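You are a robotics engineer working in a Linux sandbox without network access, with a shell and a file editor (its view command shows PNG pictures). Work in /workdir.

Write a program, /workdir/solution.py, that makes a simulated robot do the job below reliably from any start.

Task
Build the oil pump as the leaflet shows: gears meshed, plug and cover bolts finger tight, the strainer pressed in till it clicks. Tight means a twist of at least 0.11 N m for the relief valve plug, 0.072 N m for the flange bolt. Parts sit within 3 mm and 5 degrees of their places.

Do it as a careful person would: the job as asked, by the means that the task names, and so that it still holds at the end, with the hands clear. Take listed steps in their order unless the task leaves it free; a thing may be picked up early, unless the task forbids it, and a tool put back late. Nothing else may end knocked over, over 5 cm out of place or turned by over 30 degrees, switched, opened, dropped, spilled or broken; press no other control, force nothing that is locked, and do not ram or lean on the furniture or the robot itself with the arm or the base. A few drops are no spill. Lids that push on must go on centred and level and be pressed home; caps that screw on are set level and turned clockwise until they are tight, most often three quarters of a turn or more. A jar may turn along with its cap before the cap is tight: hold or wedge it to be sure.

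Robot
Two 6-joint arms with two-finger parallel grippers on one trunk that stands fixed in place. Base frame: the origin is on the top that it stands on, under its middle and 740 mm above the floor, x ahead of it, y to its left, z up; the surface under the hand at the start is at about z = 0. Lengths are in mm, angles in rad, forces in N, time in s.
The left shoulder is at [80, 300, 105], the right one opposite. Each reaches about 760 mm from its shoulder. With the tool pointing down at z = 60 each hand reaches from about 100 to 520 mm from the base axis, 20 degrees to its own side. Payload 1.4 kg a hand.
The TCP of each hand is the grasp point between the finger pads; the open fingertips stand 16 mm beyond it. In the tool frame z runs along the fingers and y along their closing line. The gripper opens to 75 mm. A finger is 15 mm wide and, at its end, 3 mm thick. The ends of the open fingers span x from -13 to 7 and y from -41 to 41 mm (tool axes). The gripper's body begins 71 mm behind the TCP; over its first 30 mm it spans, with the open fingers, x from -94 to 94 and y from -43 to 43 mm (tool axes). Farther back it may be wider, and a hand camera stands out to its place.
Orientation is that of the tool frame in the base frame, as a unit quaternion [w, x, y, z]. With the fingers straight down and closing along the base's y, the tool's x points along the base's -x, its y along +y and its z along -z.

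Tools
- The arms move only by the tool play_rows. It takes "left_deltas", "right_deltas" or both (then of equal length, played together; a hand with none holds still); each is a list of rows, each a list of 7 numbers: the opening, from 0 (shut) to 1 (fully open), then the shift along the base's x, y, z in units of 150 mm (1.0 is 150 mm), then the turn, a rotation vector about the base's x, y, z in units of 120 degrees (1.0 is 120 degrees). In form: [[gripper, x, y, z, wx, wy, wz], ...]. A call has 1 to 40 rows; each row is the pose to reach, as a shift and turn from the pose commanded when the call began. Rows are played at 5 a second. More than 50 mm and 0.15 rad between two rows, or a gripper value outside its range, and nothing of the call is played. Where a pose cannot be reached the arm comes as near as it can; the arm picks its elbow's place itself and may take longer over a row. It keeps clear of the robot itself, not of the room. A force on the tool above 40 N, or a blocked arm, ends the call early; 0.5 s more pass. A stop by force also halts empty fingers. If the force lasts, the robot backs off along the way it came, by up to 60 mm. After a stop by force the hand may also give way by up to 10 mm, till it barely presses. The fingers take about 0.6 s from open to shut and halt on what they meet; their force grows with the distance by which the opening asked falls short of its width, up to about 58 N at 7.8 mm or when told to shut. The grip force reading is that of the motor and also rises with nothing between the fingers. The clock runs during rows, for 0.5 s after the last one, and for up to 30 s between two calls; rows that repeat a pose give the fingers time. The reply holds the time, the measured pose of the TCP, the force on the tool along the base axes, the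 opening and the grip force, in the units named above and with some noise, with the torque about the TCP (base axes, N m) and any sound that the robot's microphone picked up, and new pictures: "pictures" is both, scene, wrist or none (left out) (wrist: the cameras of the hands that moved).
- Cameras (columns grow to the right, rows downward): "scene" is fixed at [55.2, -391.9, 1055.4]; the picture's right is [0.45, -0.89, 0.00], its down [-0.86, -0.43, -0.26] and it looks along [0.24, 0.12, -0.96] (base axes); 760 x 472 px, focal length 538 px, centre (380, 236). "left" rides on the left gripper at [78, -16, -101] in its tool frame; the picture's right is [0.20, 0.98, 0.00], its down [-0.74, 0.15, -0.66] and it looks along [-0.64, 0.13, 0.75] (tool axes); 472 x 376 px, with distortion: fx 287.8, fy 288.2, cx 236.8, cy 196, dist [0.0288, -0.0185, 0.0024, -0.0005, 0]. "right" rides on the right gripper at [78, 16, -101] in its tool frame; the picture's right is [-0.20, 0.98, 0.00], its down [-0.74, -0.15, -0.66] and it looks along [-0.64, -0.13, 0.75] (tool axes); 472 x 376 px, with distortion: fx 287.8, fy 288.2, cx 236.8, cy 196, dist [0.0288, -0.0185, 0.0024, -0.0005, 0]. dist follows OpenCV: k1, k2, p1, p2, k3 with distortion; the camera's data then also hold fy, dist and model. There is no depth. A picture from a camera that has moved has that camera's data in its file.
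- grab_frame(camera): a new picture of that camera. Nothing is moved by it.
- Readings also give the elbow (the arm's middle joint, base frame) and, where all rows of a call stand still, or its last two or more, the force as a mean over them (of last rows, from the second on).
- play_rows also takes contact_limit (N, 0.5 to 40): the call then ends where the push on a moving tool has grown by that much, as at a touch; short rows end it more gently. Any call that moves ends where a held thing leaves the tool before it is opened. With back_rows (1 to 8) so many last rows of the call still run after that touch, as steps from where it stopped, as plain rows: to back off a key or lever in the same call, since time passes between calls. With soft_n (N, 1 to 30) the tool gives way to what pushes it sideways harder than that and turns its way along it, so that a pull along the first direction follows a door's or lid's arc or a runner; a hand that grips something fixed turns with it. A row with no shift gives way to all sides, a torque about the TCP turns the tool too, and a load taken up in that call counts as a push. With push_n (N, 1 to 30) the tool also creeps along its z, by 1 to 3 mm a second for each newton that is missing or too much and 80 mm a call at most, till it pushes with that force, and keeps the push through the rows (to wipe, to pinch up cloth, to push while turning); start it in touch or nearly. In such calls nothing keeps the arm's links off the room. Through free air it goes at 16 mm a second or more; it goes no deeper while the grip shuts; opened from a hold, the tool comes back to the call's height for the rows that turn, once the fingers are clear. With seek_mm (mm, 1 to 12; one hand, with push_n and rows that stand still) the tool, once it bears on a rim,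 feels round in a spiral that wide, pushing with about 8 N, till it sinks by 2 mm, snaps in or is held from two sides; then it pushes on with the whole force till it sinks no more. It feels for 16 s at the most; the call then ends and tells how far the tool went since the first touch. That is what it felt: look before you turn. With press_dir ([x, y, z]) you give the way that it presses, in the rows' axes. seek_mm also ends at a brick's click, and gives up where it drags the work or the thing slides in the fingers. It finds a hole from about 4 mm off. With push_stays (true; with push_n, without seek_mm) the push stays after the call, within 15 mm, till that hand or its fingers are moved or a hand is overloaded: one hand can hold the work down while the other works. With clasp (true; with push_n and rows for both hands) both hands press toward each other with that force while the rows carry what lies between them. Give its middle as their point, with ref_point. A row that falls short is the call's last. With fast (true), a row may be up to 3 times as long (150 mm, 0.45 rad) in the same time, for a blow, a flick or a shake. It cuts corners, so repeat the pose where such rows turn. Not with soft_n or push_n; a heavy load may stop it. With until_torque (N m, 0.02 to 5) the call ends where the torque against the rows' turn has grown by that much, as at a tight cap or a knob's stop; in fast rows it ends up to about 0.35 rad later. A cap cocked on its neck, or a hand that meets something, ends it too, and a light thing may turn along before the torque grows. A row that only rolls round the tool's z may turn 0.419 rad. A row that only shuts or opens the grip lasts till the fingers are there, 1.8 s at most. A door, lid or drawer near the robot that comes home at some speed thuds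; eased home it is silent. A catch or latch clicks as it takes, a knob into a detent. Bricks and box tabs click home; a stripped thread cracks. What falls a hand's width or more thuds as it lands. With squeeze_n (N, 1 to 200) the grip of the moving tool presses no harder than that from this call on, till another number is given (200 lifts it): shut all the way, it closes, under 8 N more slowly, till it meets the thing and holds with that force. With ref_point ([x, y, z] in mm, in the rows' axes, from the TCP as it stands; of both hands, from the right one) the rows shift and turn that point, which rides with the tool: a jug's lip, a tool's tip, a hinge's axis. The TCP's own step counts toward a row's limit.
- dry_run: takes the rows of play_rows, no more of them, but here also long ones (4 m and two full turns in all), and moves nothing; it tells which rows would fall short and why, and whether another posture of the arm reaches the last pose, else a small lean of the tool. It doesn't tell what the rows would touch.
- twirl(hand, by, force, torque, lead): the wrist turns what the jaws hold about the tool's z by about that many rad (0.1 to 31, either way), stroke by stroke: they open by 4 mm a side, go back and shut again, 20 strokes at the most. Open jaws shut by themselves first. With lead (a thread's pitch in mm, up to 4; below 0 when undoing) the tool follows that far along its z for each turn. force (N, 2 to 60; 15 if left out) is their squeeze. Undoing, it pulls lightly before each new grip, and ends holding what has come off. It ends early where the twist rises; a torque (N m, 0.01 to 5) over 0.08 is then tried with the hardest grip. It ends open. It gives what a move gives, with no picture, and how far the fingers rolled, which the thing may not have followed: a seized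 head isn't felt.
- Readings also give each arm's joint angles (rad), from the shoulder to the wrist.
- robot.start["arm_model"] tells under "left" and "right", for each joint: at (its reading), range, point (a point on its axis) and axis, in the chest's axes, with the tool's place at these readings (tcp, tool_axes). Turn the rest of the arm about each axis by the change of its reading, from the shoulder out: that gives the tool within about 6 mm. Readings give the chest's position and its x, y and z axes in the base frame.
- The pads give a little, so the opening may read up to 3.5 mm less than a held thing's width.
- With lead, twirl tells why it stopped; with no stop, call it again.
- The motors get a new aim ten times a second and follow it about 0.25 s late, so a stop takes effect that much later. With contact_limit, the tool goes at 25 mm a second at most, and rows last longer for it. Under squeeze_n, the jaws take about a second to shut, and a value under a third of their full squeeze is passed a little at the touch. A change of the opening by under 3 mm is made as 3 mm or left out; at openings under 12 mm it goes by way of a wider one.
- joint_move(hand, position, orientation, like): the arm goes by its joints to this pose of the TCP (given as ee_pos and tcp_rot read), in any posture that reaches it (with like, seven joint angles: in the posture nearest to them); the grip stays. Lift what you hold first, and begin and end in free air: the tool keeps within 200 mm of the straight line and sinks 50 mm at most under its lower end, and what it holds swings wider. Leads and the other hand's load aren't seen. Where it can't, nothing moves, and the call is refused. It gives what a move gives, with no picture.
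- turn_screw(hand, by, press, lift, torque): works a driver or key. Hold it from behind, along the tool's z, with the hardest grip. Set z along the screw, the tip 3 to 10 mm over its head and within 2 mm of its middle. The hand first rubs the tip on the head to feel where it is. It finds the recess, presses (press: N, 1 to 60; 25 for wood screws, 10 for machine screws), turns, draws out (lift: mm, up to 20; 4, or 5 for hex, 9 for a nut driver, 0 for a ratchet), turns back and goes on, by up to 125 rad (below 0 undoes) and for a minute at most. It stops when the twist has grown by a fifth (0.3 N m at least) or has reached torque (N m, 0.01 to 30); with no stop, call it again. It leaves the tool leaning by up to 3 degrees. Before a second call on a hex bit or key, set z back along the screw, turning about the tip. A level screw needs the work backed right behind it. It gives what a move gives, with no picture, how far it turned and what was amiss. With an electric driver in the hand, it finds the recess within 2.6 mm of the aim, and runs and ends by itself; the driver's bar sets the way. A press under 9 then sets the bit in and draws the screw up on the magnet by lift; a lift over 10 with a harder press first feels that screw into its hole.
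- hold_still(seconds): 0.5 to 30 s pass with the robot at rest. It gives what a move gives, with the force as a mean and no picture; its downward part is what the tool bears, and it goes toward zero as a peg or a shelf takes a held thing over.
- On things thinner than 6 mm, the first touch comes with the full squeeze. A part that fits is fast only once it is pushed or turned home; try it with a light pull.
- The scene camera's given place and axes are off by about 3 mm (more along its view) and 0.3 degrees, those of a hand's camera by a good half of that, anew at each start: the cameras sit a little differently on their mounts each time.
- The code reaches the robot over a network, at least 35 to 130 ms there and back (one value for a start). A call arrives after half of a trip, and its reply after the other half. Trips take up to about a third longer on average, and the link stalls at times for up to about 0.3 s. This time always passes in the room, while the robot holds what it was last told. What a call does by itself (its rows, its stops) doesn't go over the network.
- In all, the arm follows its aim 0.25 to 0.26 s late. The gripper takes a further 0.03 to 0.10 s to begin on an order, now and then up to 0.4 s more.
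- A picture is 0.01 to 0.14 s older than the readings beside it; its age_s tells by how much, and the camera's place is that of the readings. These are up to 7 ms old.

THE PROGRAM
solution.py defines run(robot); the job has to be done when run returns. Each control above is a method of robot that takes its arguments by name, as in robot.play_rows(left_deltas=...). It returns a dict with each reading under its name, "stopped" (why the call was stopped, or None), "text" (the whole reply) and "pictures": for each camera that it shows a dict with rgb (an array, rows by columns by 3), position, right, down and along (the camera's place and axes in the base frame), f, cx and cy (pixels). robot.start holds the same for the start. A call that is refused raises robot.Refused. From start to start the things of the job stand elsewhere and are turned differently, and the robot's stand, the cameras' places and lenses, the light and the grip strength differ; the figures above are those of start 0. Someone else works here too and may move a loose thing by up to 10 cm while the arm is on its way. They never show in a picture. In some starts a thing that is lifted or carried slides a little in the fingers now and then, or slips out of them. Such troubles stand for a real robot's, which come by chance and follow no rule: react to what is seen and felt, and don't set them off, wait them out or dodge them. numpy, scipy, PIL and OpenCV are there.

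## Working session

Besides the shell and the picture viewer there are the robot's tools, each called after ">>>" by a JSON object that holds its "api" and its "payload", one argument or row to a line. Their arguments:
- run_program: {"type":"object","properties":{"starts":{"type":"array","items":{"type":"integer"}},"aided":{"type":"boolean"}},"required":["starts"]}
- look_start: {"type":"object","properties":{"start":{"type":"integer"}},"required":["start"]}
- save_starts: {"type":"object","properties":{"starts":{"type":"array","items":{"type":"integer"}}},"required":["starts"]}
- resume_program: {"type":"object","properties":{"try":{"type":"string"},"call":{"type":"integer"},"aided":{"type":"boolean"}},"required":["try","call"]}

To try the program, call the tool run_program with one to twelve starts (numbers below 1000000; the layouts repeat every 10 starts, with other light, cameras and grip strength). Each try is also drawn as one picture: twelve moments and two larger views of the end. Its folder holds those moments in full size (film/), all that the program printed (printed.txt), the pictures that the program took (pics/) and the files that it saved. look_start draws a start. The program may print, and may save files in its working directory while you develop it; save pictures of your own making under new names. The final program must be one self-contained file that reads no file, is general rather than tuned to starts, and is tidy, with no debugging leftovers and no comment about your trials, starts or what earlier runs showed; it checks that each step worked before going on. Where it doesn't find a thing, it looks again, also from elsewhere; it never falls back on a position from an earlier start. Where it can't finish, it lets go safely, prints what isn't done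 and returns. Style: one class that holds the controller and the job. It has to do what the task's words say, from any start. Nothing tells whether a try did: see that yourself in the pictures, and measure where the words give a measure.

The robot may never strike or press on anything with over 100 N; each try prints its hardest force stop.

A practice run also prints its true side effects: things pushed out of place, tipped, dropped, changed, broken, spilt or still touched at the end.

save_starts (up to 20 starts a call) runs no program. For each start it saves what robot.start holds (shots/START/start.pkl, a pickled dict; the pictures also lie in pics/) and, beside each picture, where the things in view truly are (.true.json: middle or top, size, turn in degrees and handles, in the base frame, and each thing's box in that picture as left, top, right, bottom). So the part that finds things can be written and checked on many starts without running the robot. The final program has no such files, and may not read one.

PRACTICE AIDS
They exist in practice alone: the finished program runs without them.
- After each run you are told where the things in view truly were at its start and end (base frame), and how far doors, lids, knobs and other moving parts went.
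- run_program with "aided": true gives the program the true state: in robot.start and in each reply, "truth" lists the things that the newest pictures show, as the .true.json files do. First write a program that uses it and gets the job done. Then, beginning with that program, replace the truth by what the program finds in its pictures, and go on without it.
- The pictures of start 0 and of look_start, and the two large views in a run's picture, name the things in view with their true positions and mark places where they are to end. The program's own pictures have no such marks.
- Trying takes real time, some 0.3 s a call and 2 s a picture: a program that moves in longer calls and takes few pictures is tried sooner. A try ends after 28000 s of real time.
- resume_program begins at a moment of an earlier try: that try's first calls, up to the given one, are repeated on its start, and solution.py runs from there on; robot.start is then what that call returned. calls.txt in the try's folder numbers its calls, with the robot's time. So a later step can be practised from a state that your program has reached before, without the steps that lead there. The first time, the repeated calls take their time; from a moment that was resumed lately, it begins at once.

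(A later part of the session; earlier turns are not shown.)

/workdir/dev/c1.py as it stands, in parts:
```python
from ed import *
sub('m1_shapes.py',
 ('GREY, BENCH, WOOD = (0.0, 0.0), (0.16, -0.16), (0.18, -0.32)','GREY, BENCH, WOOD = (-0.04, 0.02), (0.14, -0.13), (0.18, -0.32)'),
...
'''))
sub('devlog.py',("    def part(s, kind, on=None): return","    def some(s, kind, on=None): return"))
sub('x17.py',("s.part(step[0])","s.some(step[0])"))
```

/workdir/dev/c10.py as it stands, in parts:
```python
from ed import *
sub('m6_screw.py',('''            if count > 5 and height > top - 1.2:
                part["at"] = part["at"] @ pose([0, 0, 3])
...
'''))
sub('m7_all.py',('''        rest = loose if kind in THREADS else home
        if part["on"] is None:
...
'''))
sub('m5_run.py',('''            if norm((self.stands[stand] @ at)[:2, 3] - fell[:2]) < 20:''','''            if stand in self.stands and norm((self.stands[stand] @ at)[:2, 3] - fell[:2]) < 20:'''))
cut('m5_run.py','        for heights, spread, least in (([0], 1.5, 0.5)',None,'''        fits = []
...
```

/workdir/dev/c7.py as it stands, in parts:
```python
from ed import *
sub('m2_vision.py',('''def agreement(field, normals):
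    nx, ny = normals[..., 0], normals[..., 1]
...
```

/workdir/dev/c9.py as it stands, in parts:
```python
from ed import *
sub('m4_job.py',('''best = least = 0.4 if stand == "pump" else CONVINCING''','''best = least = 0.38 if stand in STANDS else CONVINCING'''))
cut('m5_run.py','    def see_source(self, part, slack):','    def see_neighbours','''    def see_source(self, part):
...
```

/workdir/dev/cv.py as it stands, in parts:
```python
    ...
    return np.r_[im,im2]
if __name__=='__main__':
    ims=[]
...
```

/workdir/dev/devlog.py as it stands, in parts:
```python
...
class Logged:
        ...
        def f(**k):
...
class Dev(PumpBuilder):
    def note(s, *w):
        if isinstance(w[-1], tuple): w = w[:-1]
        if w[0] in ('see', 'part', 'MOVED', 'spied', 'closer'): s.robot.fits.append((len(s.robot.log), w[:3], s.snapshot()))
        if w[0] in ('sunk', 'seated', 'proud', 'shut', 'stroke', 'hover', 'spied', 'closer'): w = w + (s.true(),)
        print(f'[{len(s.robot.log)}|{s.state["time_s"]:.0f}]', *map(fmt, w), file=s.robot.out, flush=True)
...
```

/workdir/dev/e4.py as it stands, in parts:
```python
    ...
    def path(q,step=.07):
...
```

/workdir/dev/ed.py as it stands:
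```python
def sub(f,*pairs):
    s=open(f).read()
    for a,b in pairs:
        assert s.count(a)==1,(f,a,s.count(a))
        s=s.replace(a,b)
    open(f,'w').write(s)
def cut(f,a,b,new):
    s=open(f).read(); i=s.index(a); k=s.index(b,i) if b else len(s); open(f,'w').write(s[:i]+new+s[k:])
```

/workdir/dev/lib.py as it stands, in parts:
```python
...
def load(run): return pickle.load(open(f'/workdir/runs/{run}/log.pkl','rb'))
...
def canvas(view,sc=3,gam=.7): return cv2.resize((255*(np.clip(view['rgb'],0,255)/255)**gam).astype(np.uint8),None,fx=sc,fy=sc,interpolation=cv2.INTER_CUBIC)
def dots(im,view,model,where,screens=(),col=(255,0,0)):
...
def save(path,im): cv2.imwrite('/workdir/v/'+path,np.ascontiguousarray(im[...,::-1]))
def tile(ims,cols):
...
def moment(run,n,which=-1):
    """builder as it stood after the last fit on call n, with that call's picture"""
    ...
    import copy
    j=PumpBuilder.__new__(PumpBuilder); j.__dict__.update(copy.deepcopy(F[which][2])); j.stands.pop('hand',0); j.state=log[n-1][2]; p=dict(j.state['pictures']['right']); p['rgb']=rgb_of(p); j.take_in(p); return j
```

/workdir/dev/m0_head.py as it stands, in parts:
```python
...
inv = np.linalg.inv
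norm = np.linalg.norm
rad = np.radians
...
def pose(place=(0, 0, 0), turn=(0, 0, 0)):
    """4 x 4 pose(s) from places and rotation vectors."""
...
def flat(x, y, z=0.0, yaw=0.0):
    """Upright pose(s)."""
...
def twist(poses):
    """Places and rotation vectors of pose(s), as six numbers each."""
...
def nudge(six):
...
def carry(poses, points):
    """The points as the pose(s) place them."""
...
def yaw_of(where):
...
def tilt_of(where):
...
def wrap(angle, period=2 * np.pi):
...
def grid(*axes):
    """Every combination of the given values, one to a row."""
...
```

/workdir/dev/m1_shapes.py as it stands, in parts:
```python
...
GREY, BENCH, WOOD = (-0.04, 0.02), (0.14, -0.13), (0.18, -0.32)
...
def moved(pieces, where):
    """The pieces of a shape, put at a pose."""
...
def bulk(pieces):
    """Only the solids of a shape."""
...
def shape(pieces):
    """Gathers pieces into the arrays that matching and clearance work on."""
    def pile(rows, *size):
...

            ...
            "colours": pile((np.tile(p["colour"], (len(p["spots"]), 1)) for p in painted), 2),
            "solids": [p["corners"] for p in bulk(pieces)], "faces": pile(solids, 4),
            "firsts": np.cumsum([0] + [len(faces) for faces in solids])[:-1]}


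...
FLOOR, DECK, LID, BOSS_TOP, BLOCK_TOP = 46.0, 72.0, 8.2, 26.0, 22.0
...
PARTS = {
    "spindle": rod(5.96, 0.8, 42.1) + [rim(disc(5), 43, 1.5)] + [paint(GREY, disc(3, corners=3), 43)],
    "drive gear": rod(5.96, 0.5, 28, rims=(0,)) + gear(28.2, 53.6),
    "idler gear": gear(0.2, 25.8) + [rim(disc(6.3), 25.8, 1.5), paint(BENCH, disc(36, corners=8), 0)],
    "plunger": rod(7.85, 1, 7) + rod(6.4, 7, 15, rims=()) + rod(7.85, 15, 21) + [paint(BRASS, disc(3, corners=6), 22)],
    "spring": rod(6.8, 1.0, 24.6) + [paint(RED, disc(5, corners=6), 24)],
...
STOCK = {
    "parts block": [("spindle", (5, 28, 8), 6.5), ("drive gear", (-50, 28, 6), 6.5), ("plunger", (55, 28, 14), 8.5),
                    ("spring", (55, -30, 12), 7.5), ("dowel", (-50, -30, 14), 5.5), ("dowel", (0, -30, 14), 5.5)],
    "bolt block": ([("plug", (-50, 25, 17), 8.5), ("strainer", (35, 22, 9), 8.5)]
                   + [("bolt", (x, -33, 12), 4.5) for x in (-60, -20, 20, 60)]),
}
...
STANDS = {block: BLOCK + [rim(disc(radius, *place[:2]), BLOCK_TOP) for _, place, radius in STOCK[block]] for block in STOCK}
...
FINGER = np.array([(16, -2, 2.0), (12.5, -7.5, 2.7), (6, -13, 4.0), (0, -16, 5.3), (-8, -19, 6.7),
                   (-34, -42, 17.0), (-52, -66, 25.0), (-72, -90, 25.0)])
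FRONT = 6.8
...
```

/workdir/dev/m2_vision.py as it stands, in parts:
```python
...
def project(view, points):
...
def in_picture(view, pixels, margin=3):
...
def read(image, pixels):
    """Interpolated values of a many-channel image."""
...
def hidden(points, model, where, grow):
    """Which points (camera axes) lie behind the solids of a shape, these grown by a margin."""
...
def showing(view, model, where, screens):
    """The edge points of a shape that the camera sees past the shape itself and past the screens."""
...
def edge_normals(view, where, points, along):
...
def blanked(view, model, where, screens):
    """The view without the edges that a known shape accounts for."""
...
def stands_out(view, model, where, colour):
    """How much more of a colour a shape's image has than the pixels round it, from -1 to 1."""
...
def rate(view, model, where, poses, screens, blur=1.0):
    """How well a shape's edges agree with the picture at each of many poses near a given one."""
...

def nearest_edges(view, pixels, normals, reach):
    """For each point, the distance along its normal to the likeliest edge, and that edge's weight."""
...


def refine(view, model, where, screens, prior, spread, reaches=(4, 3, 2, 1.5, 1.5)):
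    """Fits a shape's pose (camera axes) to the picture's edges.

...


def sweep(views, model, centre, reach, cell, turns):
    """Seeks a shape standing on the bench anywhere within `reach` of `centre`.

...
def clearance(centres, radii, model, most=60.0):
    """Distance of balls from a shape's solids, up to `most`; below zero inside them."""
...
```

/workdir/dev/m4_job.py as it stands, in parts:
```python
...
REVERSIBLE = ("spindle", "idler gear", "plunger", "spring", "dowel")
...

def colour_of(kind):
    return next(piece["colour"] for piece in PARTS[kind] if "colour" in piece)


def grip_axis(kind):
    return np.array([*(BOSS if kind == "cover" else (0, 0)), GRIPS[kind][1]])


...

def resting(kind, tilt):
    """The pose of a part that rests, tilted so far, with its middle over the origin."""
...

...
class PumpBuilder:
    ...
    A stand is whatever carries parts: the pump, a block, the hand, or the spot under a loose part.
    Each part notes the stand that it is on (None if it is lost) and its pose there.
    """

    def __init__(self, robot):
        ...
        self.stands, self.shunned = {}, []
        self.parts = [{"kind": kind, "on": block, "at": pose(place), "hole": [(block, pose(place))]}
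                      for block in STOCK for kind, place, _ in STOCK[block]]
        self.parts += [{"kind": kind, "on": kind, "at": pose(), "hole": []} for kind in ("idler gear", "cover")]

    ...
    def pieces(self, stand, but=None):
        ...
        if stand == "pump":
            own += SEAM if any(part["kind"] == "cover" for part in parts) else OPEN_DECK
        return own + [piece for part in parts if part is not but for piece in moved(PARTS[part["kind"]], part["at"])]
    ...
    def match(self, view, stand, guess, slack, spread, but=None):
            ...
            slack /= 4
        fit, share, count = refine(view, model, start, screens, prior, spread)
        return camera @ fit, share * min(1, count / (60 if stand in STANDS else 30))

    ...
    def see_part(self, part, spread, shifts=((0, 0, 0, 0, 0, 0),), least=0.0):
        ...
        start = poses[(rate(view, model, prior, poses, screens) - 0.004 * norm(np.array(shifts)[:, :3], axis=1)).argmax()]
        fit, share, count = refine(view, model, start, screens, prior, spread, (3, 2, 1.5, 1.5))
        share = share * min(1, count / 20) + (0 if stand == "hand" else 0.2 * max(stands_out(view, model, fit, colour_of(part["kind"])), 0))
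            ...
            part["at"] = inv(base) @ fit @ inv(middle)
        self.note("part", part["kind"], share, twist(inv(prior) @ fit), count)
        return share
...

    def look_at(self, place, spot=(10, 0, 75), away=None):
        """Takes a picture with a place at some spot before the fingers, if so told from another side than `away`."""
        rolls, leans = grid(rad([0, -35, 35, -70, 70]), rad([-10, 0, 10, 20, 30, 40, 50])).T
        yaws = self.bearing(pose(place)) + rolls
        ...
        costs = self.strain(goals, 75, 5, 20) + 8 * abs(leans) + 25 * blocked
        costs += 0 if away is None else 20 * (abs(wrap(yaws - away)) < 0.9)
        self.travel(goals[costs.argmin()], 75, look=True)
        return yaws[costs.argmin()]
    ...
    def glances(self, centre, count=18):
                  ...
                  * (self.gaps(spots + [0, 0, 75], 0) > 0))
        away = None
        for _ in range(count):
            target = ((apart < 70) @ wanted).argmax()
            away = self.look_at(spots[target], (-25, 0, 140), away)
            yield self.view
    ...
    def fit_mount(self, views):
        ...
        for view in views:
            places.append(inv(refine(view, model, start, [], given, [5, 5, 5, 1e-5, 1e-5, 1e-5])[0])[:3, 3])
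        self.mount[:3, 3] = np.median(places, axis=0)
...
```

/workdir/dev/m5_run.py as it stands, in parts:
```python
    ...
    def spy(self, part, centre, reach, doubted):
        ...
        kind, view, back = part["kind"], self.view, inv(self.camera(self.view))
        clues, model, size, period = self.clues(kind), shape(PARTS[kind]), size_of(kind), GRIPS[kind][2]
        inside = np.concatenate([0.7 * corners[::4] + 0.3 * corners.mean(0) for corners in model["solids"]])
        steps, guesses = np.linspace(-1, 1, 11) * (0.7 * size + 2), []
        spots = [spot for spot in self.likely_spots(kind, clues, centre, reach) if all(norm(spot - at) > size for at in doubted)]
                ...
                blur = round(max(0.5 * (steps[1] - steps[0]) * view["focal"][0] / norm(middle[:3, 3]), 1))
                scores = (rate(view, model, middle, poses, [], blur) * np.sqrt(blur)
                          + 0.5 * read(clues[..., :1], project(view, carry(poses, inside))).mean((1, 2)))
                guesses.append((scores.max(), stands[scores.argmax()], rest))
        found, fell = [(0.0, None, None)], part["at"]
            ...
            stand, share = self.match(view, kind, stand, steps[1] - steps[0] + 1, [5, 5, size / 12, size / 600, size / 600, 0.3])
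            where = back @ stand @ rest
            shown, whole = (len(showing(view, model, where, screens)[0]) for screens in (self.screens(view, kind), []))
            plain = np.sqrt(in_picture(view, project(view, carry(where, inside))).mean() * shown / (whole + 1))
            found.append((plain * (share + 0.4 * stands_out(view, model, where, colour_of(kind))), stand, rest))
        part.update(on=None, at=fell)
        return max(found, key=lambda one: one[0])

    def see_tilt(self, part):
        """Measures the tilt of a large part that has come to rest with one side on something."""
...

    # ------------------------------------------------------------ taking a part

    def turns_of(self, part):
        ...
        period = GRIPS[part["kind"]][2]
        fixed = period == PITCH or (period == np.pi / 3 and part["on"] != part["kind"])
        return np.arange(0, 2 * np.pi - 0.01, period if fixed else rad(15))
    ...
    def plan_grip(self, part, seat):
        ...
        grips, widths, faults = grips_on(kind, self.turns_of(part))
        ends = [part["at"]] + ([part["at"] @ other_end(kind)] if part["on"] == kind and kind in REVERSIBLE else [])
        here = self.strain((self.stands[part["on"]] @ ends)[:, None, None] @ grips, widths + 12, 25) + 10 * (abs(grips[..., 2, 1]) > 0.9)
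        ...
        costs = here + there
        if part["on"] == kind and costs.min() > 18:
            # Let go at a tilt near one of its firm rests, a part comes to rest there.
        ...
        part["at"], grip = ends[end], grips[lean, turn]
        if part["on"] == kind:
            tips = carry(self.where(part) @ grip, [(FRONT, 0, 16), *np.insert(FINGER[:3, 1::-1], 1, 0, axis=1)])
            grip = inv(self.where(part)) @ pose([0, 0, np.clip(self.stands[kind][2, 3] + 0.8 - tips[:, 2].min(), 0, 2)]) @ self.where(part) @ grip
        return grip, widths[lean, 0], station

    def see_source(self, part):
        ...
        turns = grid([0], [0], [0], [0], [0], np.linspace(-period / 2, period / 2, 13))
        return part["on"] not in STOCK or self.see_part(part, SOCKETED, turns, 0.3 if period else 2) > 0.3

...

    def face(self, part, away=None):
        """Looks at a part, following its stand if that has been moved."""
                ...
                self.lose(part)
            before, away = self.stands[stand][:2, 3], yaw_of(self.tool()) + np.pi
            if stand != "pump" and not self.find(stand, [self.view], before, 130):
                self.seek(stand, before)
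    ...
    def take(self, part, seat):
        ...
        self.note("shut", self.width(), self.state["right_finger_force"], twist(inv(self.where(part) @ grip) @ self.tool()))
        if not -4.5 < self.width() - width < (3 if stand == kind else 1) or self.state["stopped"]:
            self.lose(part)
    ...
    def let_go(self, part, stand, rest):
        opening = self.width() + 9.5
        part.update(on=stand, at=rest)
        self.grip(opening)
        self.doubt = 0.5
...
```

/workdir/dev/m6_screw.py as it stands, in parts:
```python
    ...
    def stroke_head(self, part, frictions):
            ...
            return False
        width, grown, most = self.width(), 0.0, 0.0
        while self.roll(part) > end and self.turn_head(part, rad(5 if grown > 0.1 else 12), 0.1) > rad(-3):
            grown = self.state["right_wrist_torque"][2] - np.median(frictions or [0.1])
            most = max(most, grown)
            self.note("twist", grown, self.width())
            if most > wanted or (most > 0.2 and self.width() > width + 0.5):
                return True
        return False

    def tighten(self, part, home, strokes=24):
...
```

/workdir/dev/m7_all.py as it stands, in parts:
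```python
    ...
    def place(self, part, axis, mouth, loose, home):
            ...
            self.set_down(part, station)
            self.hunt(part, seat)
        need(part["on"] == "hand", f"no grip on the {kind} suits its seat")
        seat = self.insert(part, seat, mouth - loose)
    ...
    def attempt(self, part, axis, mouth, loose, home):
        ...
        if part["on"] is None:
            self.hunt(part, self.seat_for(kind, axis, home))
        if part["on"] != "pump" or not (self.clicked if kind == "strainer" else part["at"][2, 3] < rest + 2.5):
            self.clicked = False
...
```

```bash
cd /workdir/dev; cat > c11.py <<'E'
from ed import *
sub('m6_screw.py',('''        width, grown, most = self.width(), 0.0, 0.0
        while self.roll(part) > end and self.turn_head(part, rad(5 if grown > 0.1 else 12), 0.1) > rad(-3):
            grown = self.state["right_wrist_torque"][2] - np.median(frictions or [0.1])
            most = max(most, grown)
            self.note("twist", grown, self.width())
            if most > wanted or (most > 0.2 and self.width() > width + 0.5):
                return True
        return False
''','''        width, grown = self.width(), []
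        while self.roll(part) > end and len(grown) < 40:
            self.turn_head(part, rad(10 if len(grown) > 2 and grown[-1] < 0.1 else 4), 0.1)
            grown.append(self.state["right_wrist_torque"][2] - np.median(frictions or [0.1]))
            self.note("twist", grown[-1], self.width())
            if grown[-1] > wanted or (max(grown) > 0.2 and self.width() > width + 0.5):
                return True
        return False
'''))
cut('m2_vision.py','def refine(','def sweep(','''def refine(looks, model, where, prior, spread, reaches=(4, 3, 2, 1.5, 1.5)):
    """Fits a shape's pose to the edges in some looks: each a view, the place of the pose's axes in it, and its screens.

    The pose is held to `prior` with the standard deviations `spread`, in the prior's own axes.
    Returns the pose, the share of the edge points that found an edge, and their number.
    """
    def measure(view, base, screens):
        points, along = showing(view, model, base @ prior @ nudge(six), screens)
        pixels, normals = edge_normals(view, base @ prior @ nudge(six + probes), points, along)
        return (((pixels[1:] - pixels[0]) * normals[0]).sum(-1).T / probes[1:].sum(1),
                *nearest_edges(view, pixels[0], normals[0], reach))

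    six, spread = twist(inv(prior) @ where), np.asarray(spread, float)
    probes = np.r_[np.zeros((1, 6)), np.diag([1e-2] * 3 + [1e-4] * 3)]
    for reach in reaches:
        slopes, gaps, weights = map(np.concatenate, zip(*(measure(*look) for look in looks)))
        if len(gaps) < 8:
            return where, 0.0, 0
        step = np.zeros(6)
        for _ in range(4):
            trust = weights / (1 + ((gaps - slopes @ step) / (0.3 * reach)) ** 2) / 0.6 ** 2
            step = np.linalg.solve(slopes.T * trust @ slopes + np.diag(spread ** -2),
                                   slopes.T * trust @ gaps - six / spread ** 2)
        six = six + step
    share = np.mean(np.minimum(2 * weights, 1) * (abs(gaps - slopes @ step) < 0.8))
    return prior @ nudge(six), share, len(gaps)


''')
sub('m4_job.py',('refine(view, model, start, screens, prior, spread)\n','refine([(view, pose(), screens)], model, start, prior, spread)\n'),
('refine(view, model, start, screens, prior, spread, (3','refine([(view, pose(), screens)], model, start, prior, spread, (3'),
('refine(view, model, start, [], given,','refine([(view, pose(), [])], model, start, given,'),
('''def resting(kind, tilt):''','''def attitudes(kind):
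    """Turns that cover all the ways in which a part can lean."""
    period, most = GRIPS[kind][2], 30 if kind == "cover" else 90 if kind in REVERSIBLE else 180
    spins = np.linspace(0, period, max(int(period / 0.18), 1), endpoint=False)
    return np.concatenate([pose(turn=[-tilt * np.sin(way), tilt * np.cos(way), 0]) @ flat(0, 0, 0, spins)
                           for tilt in rad(np.arange(0, most + 1, 10))
                           for way in np.linspace(0, 2 * np.pi, 1 + int(32 * np.sin(tilt)), endpoint=False)])


def resting(kind, tilt):'''))
sub('m5_run.py',('''    def see_tilt(self, part):''','''    def any_pose(self, kind, looks, centre, reach):
        """The pose of a part near a point that best suits several looks, and how well it does."""
        model = shape(moved(PARTS[kind], pose(-middle_of(kind))))
        steps = np.linspace(-reach, reach, 21)
        places, across, guesses = centre + grid(steps, steps, steps), pose(grid(1.3 * steps, 1.3 * steps, [0])), []
        cells = []
        for view, base, _ in looks:
            seen = carry(base, np.r_[[centre], places])
            cells.append((seen[1:, :2] / seen[1:, 2:] * seen[0, 2] - seen[0, :2])[:, ::-1] / (0.13 * reach) + 10)
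        for turn in attitudes(kind):
            total = 0.0
            for (view, base, screens), cell in zip(looks, cells):
                middle = base @ pose(centre) @ turn
                scores = appraise(view, model, middle, across @ middle, screens[:1], 2)
                total += read(scores.reshape(21, 21, 1), cell)[:, 0]
            guesses.append((total.max(), pose(places[total.argmax()]) @ turn))
        found = []
        for _, guess in sorted(guesses, key=lambda guess: -guess[0])[:30]:
            at, share, _ = refine(looks, model, guess, guess, [4, 4, 4, 0.15, 0.15, 0.2], (6, 4, 3, 2, 1.5, 1.5))
            found.append((np.mean([plainness(kind, view, model, base @ at, screens, share) for view, base, screens in looks]), at))
        score, at = max(found, key=lambda one: one[0])
        return at @ pose(-middle_of(kind)), score

    def see_tilt(self, part):'''),
('''        clues, model, size, period = self.clues(kind), shape(PARTS[kind]), size_of(kind), GRIPS[kind][2]
        inside = np.concatenate([0.7 * corners[::4] + 0.3 * corners.mean(0) for corners in model["solids"]])
''','''        clues, model, size, period = self.clues(kind), shape(PARTS[kind]), size_of(kind), GRIPS[kind][2]
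        view["tint"] = clues[..., :1]
'''),('''                scores = (rate(view, model, middle, poses, [], blur) * np.sqrt(blur)
                          + 0.5 * read(clues[..., :1], project(view, carry(poses, inside))).mean((1, 2)))
''','''                scores = appraise(view, model, middle, poses, [], blur)
'''),('''            where = back @ stand @ rest
            shown, whole = (len(showing(view, model, where, screens)[0]) for screens in (self.screens(view, kind), []))
            plain = np.sqrt(in_picture(view, project(view, carry(where, inside))).mean() * shown / (whole + 1))
            found.append((plain * (share + 0.4 * stands_out(view, model, where, colour_of(kind))), stand, rest))
''','''            found.append((plainness(kind, view, model, back @ stand @ rest, self.screens(view, kind), share), stand, rest))
'''))
sub('m4_job.py',('''def colour_of(kind):''','''def middle_of(kind):
    return (corners_of(kind).min(0) + corners_of(kind).max(0)) / 2


def colour_of(kind):'''),('''def grip_axis(kind):''','''def plainness(kind, view, model, where, screens, share):
    """How plainly a part shows at a pose: by the share of its edges found, by its colour and by how much of it is in sight."""
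    shown, whole = (len(showing(view, model, where, some)[0]) for some in (screens, []))
    in_sight = in_picture(view, project(view, carry(where, model["inside"]))).mean() * shown / (whole + 1)
    return np.sqrt(in_sight) * (share + 0.4 * stands_out(view, model, where, colour_of(kind)))


def grip_axis(kind):'''))
sub('m1_shapes.py',('''            "solids": [p["corners"] for p in bulk(pieces)], "faces": pile(solids, 4),
''','''            "inside": pile((0.7 * p["corners"][::4] + 0.3 * p["corners"].mean(0) for p in bulk(pieces)), 3),
            "solids": [p["corners"] for p in bulk(pieces)], "faces": pile(solids, 4),
'''))
sub('m2_vision.py',('''def nearest_edges(''','''def appraise(view, model, where, poses, screens, blur):
    """Like rate, but also counts how well the view's tint suits the shape."""
    tint = read(view["tint"], project(view, carry(poses, model["inside"]))).mean((1, 2))
    return rate(view, model, where, poses, screens, blur) * np.sqrt(blur) + 0.5 * tint


def nearest_edges('''))
E
python3 c11.py; cat > t28.py <<'E'
# collect lost-part episodes near the pump / blocks, with views
from lib import *
import re, copy, sys
TN = {'drive gear': 'drive', 'bolt': 'flange','idler gear':'idler gear','spindle':'spindle'}
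E_=[]
for d in sorted(glob.glob('/workdir/runs/02[45]_start*')):
    run=os.path.basename(d); st,log=load(run); fits=pickle.load(open(d+'/fits.pkl','rb')); eps=[]; cur=None
    for l in open(d+'/notes.txt'):
        m=re.match(r'\[(\d+)\|\d+\] (\S+) ?(.*)',l)
        if not m: continue
        n=int(m[1])
        if m[2]=='TROUBLE' and 'is lost' in m[3] and 'GAVE' not in m[3]: cur=[m[3][4:].split(' is ')[0],n,n]; eps.append(cur)
        elif cur and m[2] in('spied','closer','seated','proud','bore','see'): cur[2]=n
        elif cur and m[2] in('grip','====='): cur[2]=n; cur=None
    for kind,a,b in eps:
        ns=[n for n in range(a+1,b+1) if log[n-1][2].get('pictures')]
        if len(ns)<2: continue
        j=moment(run,ns[-1]); 
        if 'pump' not in j.stands: continue
        T=flat(364.3,-152,0,rad(-45)); off=j.stands['pump']@inv(T)
        tr=[(n,t) for n in ns for t in log[n-1][2].get('truth',[]) if TN.get(kind,kind) in t['name']]
        lost=[p for f in fits if f[0]>a for p in f[2]['parts'] if p['kind']==kind and p['on'] in(None,kind)]
        homes=[j.where(p)[:3,3] for p in j.parts if p['kind']==kind and p['on'] in('pump',*STOCK)]
        tr=[t for n,t in tr if t['tilt']>3 or kind not in('bolt','dowel') or all(norm(carry(off,[t['centre']])[0][:2]-h[:2])>8 for h in homes)]
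        if not tr: continue
        t=tr[-1]; c=carry(off,[t['centre']])[0]
        near=[s for s in('pump',*STOCK) if s in j.stands and clearance(carry(inv(j.stands[s]),[c]),0,shape(bulk(STANDS[s])))[0]<size_of(kind)+4]
        E_.append(dict(run=run,kind=kind,ns=ns,t=t,c=c,near=near))
pickle.dump(E_,open('/tmp/eps.pkl','wb'))
print(len(E_),sum(bool(e['near']) for e in E_))
print('; '.join(f"{i}:{e['run'][1:3]}_{e['run'][9:]} {e['kind'][:5]} {e['ns'][0]}+{len(e['ns'])} {e['near'][0][:2]} z{e['t']['centre'][2]:.0f}t{e['t']['tilt']}" for i,e in enumerate(E_) if e['near']))
E
python3 t28.py
```

```text
115 77
6:24_2 sprin 197+3 pa z35t0; 7:24_2 plug 228+2 bo z27t0; 12:24_3 idler 56+23 pu z21t0; 13:24_3 plung 103+3 pa z11t0; 14:24_3 dowel 200+2 pa z27t71; 15:24_3 cover 227+3 pu z20t10; 16:24_3 cover 232+7 pu z20t10; 17:24_3 cover 241+12 pu z20t10; 18:24_3 cover 255+10 pu z20t10; 19:24_3 cover 267+38 pu z20t10; 20:24_3 bolt 533+4 bo z29t73; 21:24_3 bolt 604+4 bo z25t0; 22:24_3 bolt 644+3 bo z25t0; 23:24_4 spind 27+3 pa z44t0; 25:24_4 plug 228+2 bo z27t0; 32:24_5 bolt 297+113 bo z35t0; 35:25_11 bolt 69+4 pu z85t19; 36:25_11 bolt 125+4 pu z86t62; 39:25_12 spind 30+8 pu z62t29; 40:25_12 spind 45+7 pu z62t29; 41:25_12 spind 72+3 pu z62t29; 42:25_12 idler 104+4 pu z82t43; 43:25_12 idler 110+4 pu z82t43; 44:25_12 idler 116+3 pu z82t43; 45:25_12 idler 124+3 pu z82t43; 46:25_12 idler 129+5 pu z82t43; 47:25_12 plung 149+2 pu z78t68; 48:25_12 sprin 236+5 pu z15t89; 49:25_12 plug 339+6 bo z11t54; 50:25_12 plug 371+4 bo z11t55; 51:25_12 dowel 407+3 pa z26t73; 53:25_12 cover 503+5 pu z21t10; 54:25_12 cover 515+3 pu z21t12; 55:25_13 bolt 78+4 bo z31t104; 59:25_14 spind 29+7 pu z62t24; 60:25_14 spind 46+6 pu z62t30; 61:25_14 spind 59+8 pu z62t30; 62:25_14 drive 86+2 pa z33t0; 64:25_14 plung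 188+2 pu z78t68; 65:25_14 sprin 193+4 pa z25t0; 66:25_14 sprin 213+4 pa z25t0; 67:25_14 sprin 250+4 pa z29t89; 68:25_14 plug 347+2 pu z82t0; 71:25_16 drive 42+40 pu z73t13; 72:25_16 drive 86+17 pu z73t13; 73:25_16 drive 105+9 pu z73t13; 74:25_16 drive 116+15 pu z73t13; 75:25_16 drive 133+27 pu z73t13; 77:25_17 bolt 123+5 pa z12t119; 78:25_17 bolt 175+4 pu z86t28; 80:25_17 strai 263+3 bo z44t5; 81:25_17 strai 268+2 bo z44t5; 82:25_18 spind 29+3 pu z11t104; 83:25_18 drive 88+3 pa z27t19; 84:25_18 drive 107+7 pa z27t20; 85:25_18 plung 166+2 pu z26t0; 86:25_18 sprin 182+2 pu z78t73; 88:25_18 dowel 261+3 pa z27t89; 89:25_18 cover 359+2 pu z89t6; 90:25_19 bolt 97+4 pu z86t59; 95:25_21 bolt 199+3 pu z68t16; 98:25_21 strai 493+3 bo z19t71; 99:25_22 spind 28+3 pu z6t90; 100:25_22 drive 127+7 pu z28t90; 101:25_22 plung 204+2 pu z78t29; 102:25_22 sprin 239+6 pu z78t62; 103:25_22 sprin 324+5 pu z21t180; 104:25_22 plug 393+2 bo z27t0; 106:25_22 dowel 512+4 pu z77t85; 107:25_24 spind 29+5 pu z62t29; 108:25_24 spind 41+10 pu z62t29; 109:25_24 spind 58+6 pu z62t29; 110:25_24 spind 66+8 pu z62t29; 111:25_24 drive 91+15 pu z69t42; 112:25_24 drive 113+9 pu z69t42; 113:25_24 drive 130+13 pu z69t42; 114:25_24 drive 145+5 pu z69t42
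```

```bash
cd /workdir/dev; cat > t29.py <<'E'
from lib import *
import sys, time, itertools
from multiprocessing import Pool
E_=pickle.load(open('/tmp/eps.pkl','rb'))
def looks_of(e,stand,c):
    L=[]
    for n in e['ns'][:14]:
        j=moment(e['run'],n); j.note=lambda *w:0; kind=e['kind']
        for p in j.parts:
            if p['kind']==kind and (p['on']==kind or (p['on'] in j.stands and norm(j.where(p)[:2,3]-e['c'][:2])<25)): p['on']=None
        j.stands.pop(kind,0)
        x=carry(inv(j.camera(j.view)),[c])[0]
        if norm(x)<290 and in_picture(j.view,project(j.view,x),40) and not hidden(x[None],*j.screens(j.view)[0],8)[0] and j.see(stand,8):
            v=j.view; v['tint']=j.clues(kind)[...,:1]; base=inv(j.camera(v))@j.stands[stand]
            L.append(((blanked(v,shape(j.pieces(stand)),base,j.screens(v,stand)),base,j.screens(v)),(j.camera(v)[:3,3]-c)/norm(x),n,j))
    return max(itertools.combinations(L,min(3,len(L))),key=lambda S:sum(norm(a[1]-b[1])**.5 for a,b in itertools.combinations(S,2)))
def job(a):
    i,shift=(a.split('+')+[None])[:2]; e=E_[int(i)]; rng=np.random.default_rng(int(i)); stand=e['near'][0] if e['near'] else 'pump'; kind=e['kind']
    j=moment(e['run'],e['ns'][-1]); S=j.stands[stand]
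    c=e['c']+rng.uniform(-8,8,3) if shift is None else carry(S,[eval(shift)])[0]
    L=looks_of(e,stand,c)
    if len(L)<2: return f'{a} few views',None
    t0=time.time(); at,score=j.any_pose(kind,[l[0] for l in L],carry(inv(S),[c])[0],20)
    mid=carry(S@at,[middle_of(kind)])[0]; ims=[]; M=shape(PARTS[kind]); H=int(size_of(kind)*1.6+14)
    for (v,b,s),_,n,_ in L:
        sc=180/(2*H); im=dots(canvas(v,sc),v,M,b@at,s,(0,255,0)); x,y=(np.clip(project(v,carry(b@at,[middle_of(kind)]))[0],H,[471-H,375-H])*sc).astype(int)
        im=np.ascontiguousarray(im[max(y-90,0):y+90,max(x-90,0):x+90]); cv2.putText(im,f'{i}:{n}',(3,12),0,.45,(255,255,0)); ims.append(im)
    sep=max(np.degrees(norm(x[1]-y[1])) for x in L for y in L)
    return f"{a} {kind[:6]} v{len(L)} sep{sep:.0f} score {score:.2f} tilt {np.degrees(tilt_of(at)):.0f}/{e['t']['tilt']} err {(mid-e['c']).round()} {time.time()-t0:.0f}s".replace('. ',' '),tile(ims+[ims[0]*0]*(3-len(ims)),3)
if __name__=='__main__':
    with Pool(2) as P: R=P.map(job,sys.argv[1:],1)
    print('\n'.join(r[0] for r in R)); save('a.png',tile([r[1] for r in R if r[1] is not None],3))
E
time OMP_NUM_THREADS=1 python3 t29.py 35 36 39 59 107 42 47 71 111 78 83 86 102 106 14
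```

```text
35 bolt v3 sep107 score 0.96 tilt 18/19 err [-0  0 -0.] 51s
36 bolt v3 sep77 score 0.92 tilt 62/62 err [-0 -0 -1.] 50s
39 spindl v3 sep82 score 0.60 tilt 30/29 err [ 0  0 -0.] 6s
59 spindl v3 sep74 score 0.67 tilt 24/24 err [-0 -0  0.] 6s
107 spindl v3 sep70 score 0.72 tilt 29/29 err [ 1 -0 -0.] 6s
42 idler  v3 sep26 score 0.86 tilt 43/43 err [ 0  0 -0.] 38s
47 plunge v2 sep20 score 0.85 tilt 52/68 err [ 6  5 -2.] 4s
71 drive  v3 sep90 score 0.61 tilt 40/13 err [-12  13  -4.] 74s
111 drive  v3 sep91 score 0.66 tilt 9/42 err [-4  7  3.] 75s
78 bolt v3 sep37 score 1.03 tilt 28/28 err [0 1 0.] 53s
83 drive  v3 sep36 score 1.12 tilt 18/19 err [2 0 1.] 86s
86 spring v2 sep20 score 0.97 tilt 62/73 err [1 1 0.] 3s
102 spring v3 sep51 score 1.06 tilt 61/62 err [ 0 -1  0.] 5s
106 dowel v3 sep54 score 0.60 tilt 84/85 err [ 0 -0 -1.] 4s
14 dowel v2 sep24 score 1.12 tilt 66/71 err [ 1  2 -1.] 3s
real	4m22.823s
user	7m58.994s
sys	0m0.619s
```

View /workdir/v/a.png

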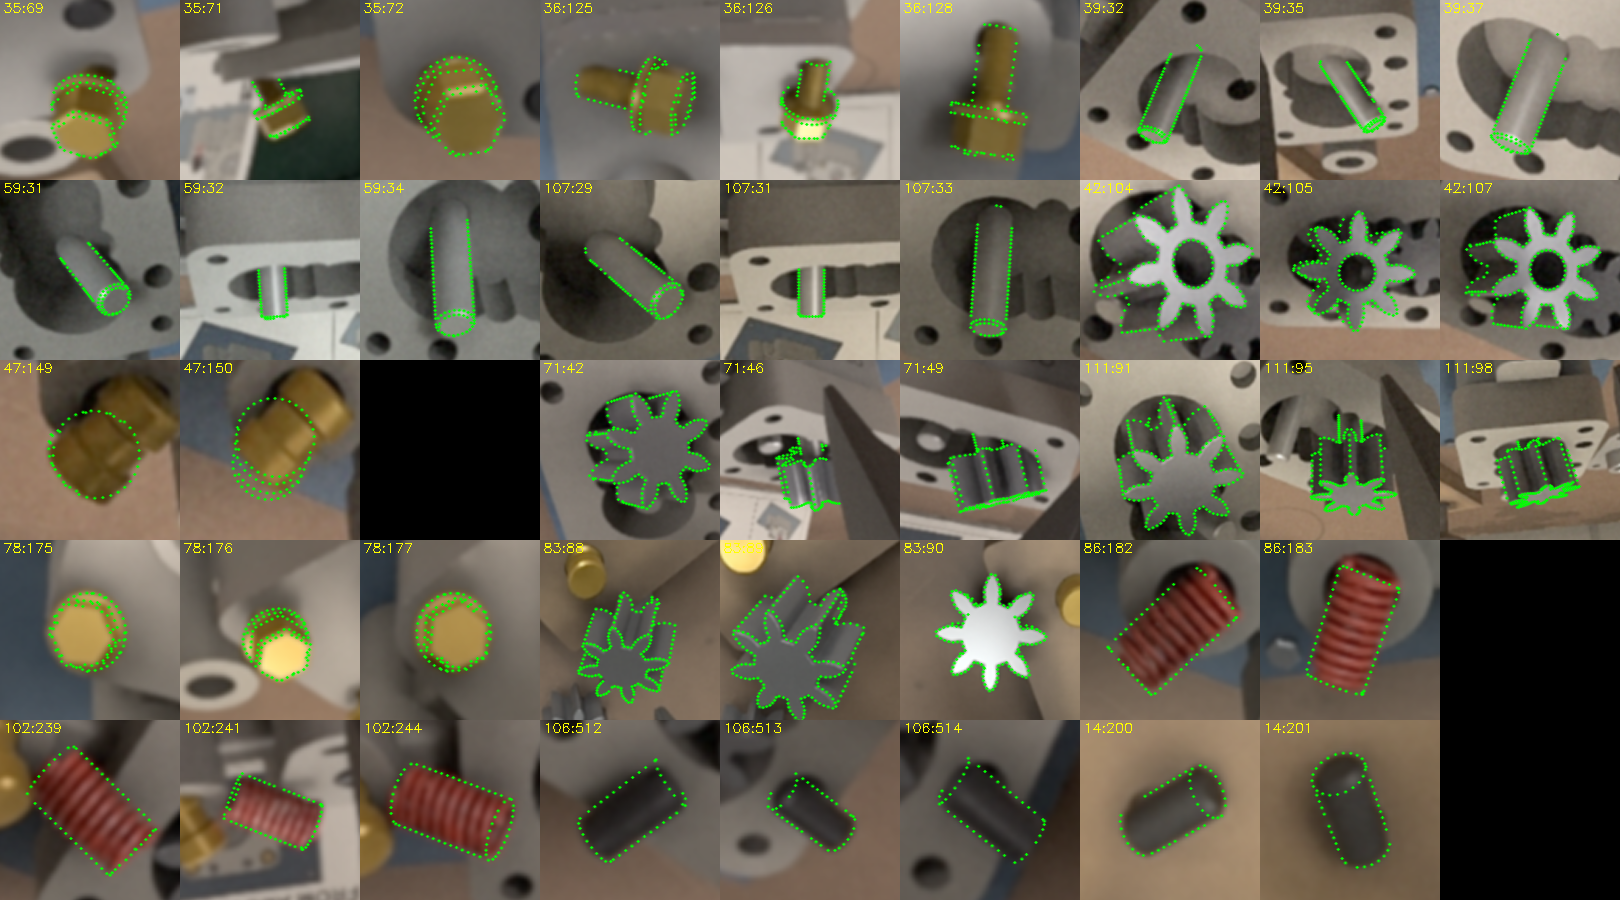

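```bash
cd /workdir/dev; time OMP_NUM_THREADS=1 python3 t29.py "82+(16,0,66)" "99+(16,0,66)" "82+(55,0,66)" "99+(-30,20,80)" "39+(60,0,70)" "59+(-55,0,60)" "107+(82,0,75)" "106+(82,0,85)" "106+(0,0,80)" "106+(-18,31,80)" "48+(82,0,80)" "85+(82,0,80)" "100+(-16,0,70)" "12+(16,0,80)" "42+(82,0,80)" 89 15 98 49 101 64| cut -c1-80
```

```text
82+(16,0,66) few views
99+(16,0,66) few views
82+(55,0,66) few views
99+(-30,20,80) few views
39+(60,0,70) spindl v3 sep63 score 0.31 tilt 50/29 err [ 17 -47  -8.] 6s
59+(-55,0,60) spindl v2 sep16 score 0.36 tilt 95/24 err [-36  40  -7.] 4s
107+(82,0,75) spindl v3 sep44 score 0.26 tilt 63/29 err [ 20 -56  -3.] 6s
106+(82,0,85) few views
106+(0,0,80) dowel v3 sep61 score 0.34 tilt 84/85 err [-10  -8  22.] 4s
106+(-18,31,80) dowel v2 sep58 score 0.26 tilt 93/85 err [-16   9  -9.] 3s
48+(82,0,80) spring v3 sep65 score 0.58 tilt 70/89 err [-33  11  63.] 5s
85+(82,0,80) plunge v2 sep29 score 0.30 tilt 23/0 err [-13  12  34.] 5s
100+(-16,0,70) drive  v3 sep57 score 0.21 tilt 91/90 err [ 10 -99  23.] 81s
12+(16,0,80) idler  v3 sep51 score 0.23 tilt 27/0 err [ 15 -63  69.] 40s
42+(82,0,80) idler  v2 sep28 score 0.30 tilt 63/43 err [ 43 -46 -19.] 26s
89 few views
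15 cover v3 sep6 score 1.03 tilt 11/10 err [-0 -1 -2.] 50s
98 strain v3 sep3 score 1.07 tilt 70/71 err [3 1 2.] 24s
49 plug v3 sep33 score 0.97 tilt 52/54 err [ 4 -1  0.] 51s
101 plunge v2 sep22 score 0.78 tilt 42/29 err [-1 -1  2.] 4s
64 plunge v2 sep49 score 0.96 tilt 68/68 err [ 1  1 -1.] 4s
real	3m0.659s
user	5m31.169s
sys	0m0.863s
```

```bash
cd /workdir/dev; cat > c12.py <<'E'
from ed import *
cut('m5_run.py','    def any_pose(','    # ------------------------------------------------------------ taking a part','''    def pin_down(self, part, stand, centre):
        """Looks at a point on a stand from three sides and seeks a part there, however it leans. Tells whether it shows."""
        kind, looks, sides = part["kind"], [], []
        for _ in range(3):
            sides.append(self.look_at(carry(self.stands[stand], [centre])[0], away=sides))
            if self.see(stand, 8):
                base = inv(self.camera(self.view)) @ self.stands[stand]
                view = blanked(self.view, shape(self.pieces(stand)), base, self.screens(self.view, stand))
                looks.append((dict(view, tint=self.clues(kind)[..., :1]), base, self.screens(view)))
        if len(looks) < 2:
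            return False
        score, at = any_pose(kind, looks, centre)
        self.note("pinned", score, np.r_[at[:3, 3], np.degrees(tilt_of(at))])
        if score > (0.48 if colour_of(kind) == GREY else 0.7):
            part.update(on=stand, at=at, loose=True)
        return part["on"] == stand

    def look_closer(self, part, place, first):
        """Tells whether a part lies at a place where a first look, with that score, seemed to show it."""
        kind = part["kind"]
        self.look_at(place + [0, 0, 10])
        score, spot, rest = self.spy(part, place, 30, [])
        self.note("closer", score, spot is not None and np.r_[spot[:3, 3], np.degrees([yaw_of(spot), tilt_of(rest)])])
        if score < 0.4:
            return False
        for stand in self.stands.keys() & {"pump", *STOCK}:
            where = inv(self.stands[stand]) @ spot @ rest
            if clearance(carry(where, corners_of(kind)), 0, shape(self.pieces(stand))).min() < 5:
                if self.pin_down(part, stand, carry(where, [middle_of(kind)])[0]):
                    return True
                score -= 0.45
        if score > max(CONVINCING, 0.98 - first / 2):
            self.stands[kind] = flat(*spot[:3, 3], yaw_of(spot))
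            part.update(on=kind, at=rest, loose=True)
        return part["on"] == kind

    def hunt(self, part, holes):
        """Looks for a lost part: at those of some holes that it was over, then ever farther from where it was last."""
        kind, last, fell, doubted = part["kind"], part["at"], part["at"][:3, 3], []
        self.stands.pop(kind, None)
        for stand, at, mouth in holes:
            if stand in self.stands and norm((self.stands[stand] @ at)[:2, 3] - fell[:2]) < 25:
                part.update(on=stand, at=at, loose=False)
                self.face(part, [yaw_of(self.tool()) + np.pi])
                if self.in_hole(part):
                    return
                part.update(on=None, at=last)
                if self.pin_down(part, stand, np.r_[at[:2, 3], mouth + 0.7 * middle_of(kind)[2]]):
                    return
        for count, _ in enumerate(self.glances(fell)):
            first, spot, rest = self.spy(part, fell, np.inf, doubted)
            self.note("spied", count, first, spot is not None and np.r_[spot[:3, 3], np.degrees([yaw_of(spot), tilt_of(rest)])])
            if first > 0.62 - 0.01 * count:
                if self.look_closer(part, spot[:3, 3], first + 0.03 * count):
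                    return
                doubted.append(spot[:3, 3])
        need(False, f"the {kind} is not to be found")

''')
sub('m4_job.py',('''def grip_axis(kind):''','''def any_pose(kind, looks, centre):
    """Seeks a part within 20 mm of a point, however it is turned, in several looks at once. Returns the best (score, pose)."""
    model, steps = shape(moved(PARTS[kind], pose(-middle_of(kind)))), np.arange(-20, 21, 2)
    places, across, cells = centre + grid(steps, steps, steps), pose(grid(1.3 * steps, 1.3 * steps, [0])), []
    for _, base, _ in looks:
        seen = carry(base, np.r_[[centre], places])
        cells.append((seen[1:, :2] / seen[1:, 2:] * seen[0, 2] - seen[0, :2])[:, ::-1] / 2.6 + 10)
    guesses, found = [], []
    for turn in attitudes(kind):
        total = 0.0
        for (view, base, screens), cell in zip(looks, cells):
            middle = base @ pose(centre) @ turn
            total += read(appraise(view, model, middle, across @ middle, screens[:1], 2).reshape(21, 21, 1), cell)[:, 0]
        guesses.append((total.max(), pose(places[total.argmax()]) @ turn))
    for _, guess in sorted(guesses, key=lambda guess: -guess[0])[:30]:
        at, share, _ = refine(looks, model, guess, guess, [4, 4, 4, 0.15, 0.15, 0.2], (6, 4, 3, 2, 1.5, 1.5))
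        scores = [plainness(kind, view, model, base @ at, screens, share) for view, base, screens in looks]
        found.append(((np.mean(scores) + np.median(scores)) / 2, at @ pose(-middle_of(kind))))
    return max(found, key=lambda one: one[0])


def grip_axis(kind):'''),
('''        self.parts = [{"kind": kind, "on": block, "at": pose(place), "hole": [(block, pose(place))]}
''','''        self.parts = [{"kind": kind, "on": block, "at": pose(place), "loose": False, "holes": [(block, pose(place), BLOCK_TOP)]}
'''),('''"at": pose(), "hole": []}''','''"at": pose(), "loose": True, "holes": []}'''),
('''    Each part notes the stand that it is on (None if it is lost) and its pose there.
''','''    Each part notes the stand that it is on (None if it is lost), its pose there, and whether it is out of any hole.
'''),
('''any(part["kind"] == "cover" for part in parts)''','''any(part["kind"] == "cover" and not part["loose"] for part in parts)'''),
('''    def look_at(self, place, spot=(10, 0, 75), away=None):
        """Takes a picture with a place at some spot before the fingers, if so told from another side than `away`."""
''','''    def look_at(self, place, spot=(10, 0, 75), away=()):
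        """Takes a picture with a place at some spot before the fingers, heading away from some yaws. Returns its own."""
'''),
('''        costs += 0 if away is None else 20 * (abs(wrap(yaws - away)) < 0.9)
''','''        costs += sum(20 * (abs(wrap(yaws - yaw)) < 0.9) for yaw in away)
'''),('''        away = None
        for _ in range(count):''','''        away = []
        for _ in range(count):'''),('''            away = self.look_at(spots[target], (-25, 0, 140), away)''','''            away = [self.look_at(spots[target], (-25, 0, 140), away)]'''))
sub('m5_run.py',('''(period == np.pi / 3 and part["on"] != part["kind"])''','''(period == np.pi / 3 and not part["loose"])'''),
('''if part["on"] == kind and kind in REVERSIBLE''','''if part["loose"] and kind in REVERSIBLE'''),
('''        if part["on"] == kind and costs.min() > 18:''','''        if part["loose"] and costs.min() > 18:'''),
('''        if part["on"] == kind:
            tips = carry(self.where(part) @ grip, [(FRONT, 0, 16), *np.insert(FINGER[:3, 1::-1], 1, 0, axis=1)])
            grip = inv(self.where(part)) @ pose([0, 0, np.clip(self.stands[kind][2, 3] + 0.8 - tips[:, 2].min(), 0, 2)]) @ self.where(part) @ grip
        return grip, widths[lean, 0], station
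''','''        where = self.where(part)
        tips = carry(where @ grip, [(FRONT, 0, 16), *np.insert(FINGER[:3, 1::-1], 1, 0, axis=1)])
        lift = np.clip(carry(where, corners_of(kind))[:, 2].min() + 0.8 - tips[:, 2].min(), 0, 2)
        return inv(where) @ pose([0, 0, lift]) @ where @ grip, widths[lean, 0], station
'''),
('''        return part["on"] not in STOCK or self.see_part''','''        return part["loose"] or part["on"] == "pump" or self.see_part'''),
('''    def face(self, part, away=None):''','''    def face(self, part, away=()):'''),
('''self.stands[stand][:2, 3], yaw_of(self.tool()) + np.pi
''','''self.stands[stand][:2, 3], [yaw_of(self.tool()) + np.pi]
'''),
('''(3 if stand == kind else 1)''','''(3 if part["loose"] else 1)'''),
('''        part.update(on=stand, at=rest)
        self.grip(opening)''','''        part.update(on=stand, at=rest, loose=stand is None)
        self.grip(opening)'''))
sub('m7_all.py',('''            self.hunt(part, seat)
''','''            self.hunt(part, [])
'''),('''            self.hunt(part, self.seat_for(kind, axis, home))
        if part["on"] != "pump" or not (''','''            self.hunt(part, [("pump", self.seat_for(kind, axis, home), mouth)] + part["holes"])
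        if part["on"] != "pump" or part["loose"] or not ('''))
sub('m4_job.py',('''        self.note("part",''','''        self.note("part",'''))
sub('devlog.py',("'hover', 'spied', 'closer'): w","'hover', 'spied', 'closer', 'pinned'): w"),("'MOVED', 'spied', 'closer'): s.robot","'MOVED', 'spied', 'closer', 'pinned'): s.robot"))
E
python3 c12.py; sed -i 's/\bloose, home)/free, home)/g' /dev/null; grep -n "loose" m7_all.py m4_job.py | cut -c1-140; sed -i "s/j.stands.pop('hand',0);/j.stands.pop('hand',0); [p.setdefault('loose',p['on']==p['kind']) for p in j.parts];/" lib.py
python3 - <<'E'
from ed import *
sub('t29.py',("at,score=j.any_pose(kind,[l[0] for l in L],carry(inv(S),[c])[0],20)","score,at=any_pose(kind,[l[0] for l in L],carry(inv(S),[c])[0]); j=L[-1][3]; pickle.dump((e,stand,at,L[-1][2]),open(f'/tmp/pin{i}.pkl','wb'))"))
E
OMP_NUM_THREADS=1 python3 t29.py 35 36 39 59 107 42 64 71 111 78 83 86 102 106 101 14| cut -c1-80
```

```text
m7_all.py:4:    def place(self, part, axis, mouth, loose, home):
m7_all.py:7:        seat = self.seat_for(kind, axis, loose)
m7_all.py:15:        seat = self.insert(part, seat, mouth - loose)
m7_all.py:17:            self.press_home(part, seat, mouth - loose)
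m7_all.py:18:        rest = loose if kind in THREADS else home
m7_all.py:24:    def attempt(self, part, axis, mouth, loose, home):
m7_all.py:27:        rest = loose if kind in THREADS else home
m7_all.py:30:        if part["on"] != "pump" or part["loose"] or not (self.clicked if kind == "strainer" else part["at"][2, 3] < rest + 2.5)
m7_all.py:32:            self.place(part, axis, mouth, loose, home)
m4_job.py:133:    A stand is whatever carries parts: the pump, a block, the hand, or the spot under a loose part.
m4_job.py:147:        self.parts = [{"kind": kind, "on": block, "at": pose(place), "loose": False, "holes": [(block, pose(place), BLOCK_TOP)
m4_job.py:149:        self.parts += [{"kind": kind, "on": kind, "at": pose(), "loose": True, "holes": []} for kind in ("idler gear", "cover"
m4_job.py:343:            own += SEAM if any(part["kind"] == "cover" and not part["loose"] for part in parts) else OPEN_DECK
35 bolt v3 sep107 score 0.96 tilt 18/19 err [-0  0 -0.] 49s
36 bolt v3 sep77 score 0.93 tilt 62/62 err [-0 -0 -1.] 48s
39 spindl v3 sep82 score 0.60 tilt 30/29 err [ 0  0 -0.] 6s
59 spindl v3 sep74 score 0.69 tilt 24/24 err [-0 -0  0.] 6s
107 spindl v3 sep70 score 0.74 tilt 29/29 err [ 1 -0 -0.] 6s
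42 idler  v3 sep26 score 0.86 tilt 43/43 err [ 0  0 -0.] 42s
64 plunge v2 sep49 score 0.96 tilt 68/68 err [ 1  1 -1.] 5s
71 drive  v3 sep90 score 0.63 tilt 40/13 err [-12  13  -4.] 75s
111 drive  v3 sep91 score 0.66 tilt 9/42 err [-4  7  3.] 76s
78 bolt v3 sep37 score 1.04 tilt 28/28 err [0 1 0.] 50s
83 drive  v3 sep36 score 1.12 tilt 18/19 err [2 0 1.] 77s
86 spring v2 sep20 score 0.97 tilt 62/73 err [1 1 0.] 4s
102 spring v3 sep51 score 1.06 tilt 61/62 err [ 0 -1  0.] 5s
106 dowel v3 sep54 score 0.60 tilt 84/85 err [ 0 -0 -1.] 4s
101 plunge v2 sep22 score 0.78 tilt 42/29 err [-1 -1  2.] 5s
14 dowel v2 sep24 score 1.12 tilt 66/71 err [ 1  2 -1.] 3ssed: couldn't edit /dev/null: not a regular file
```

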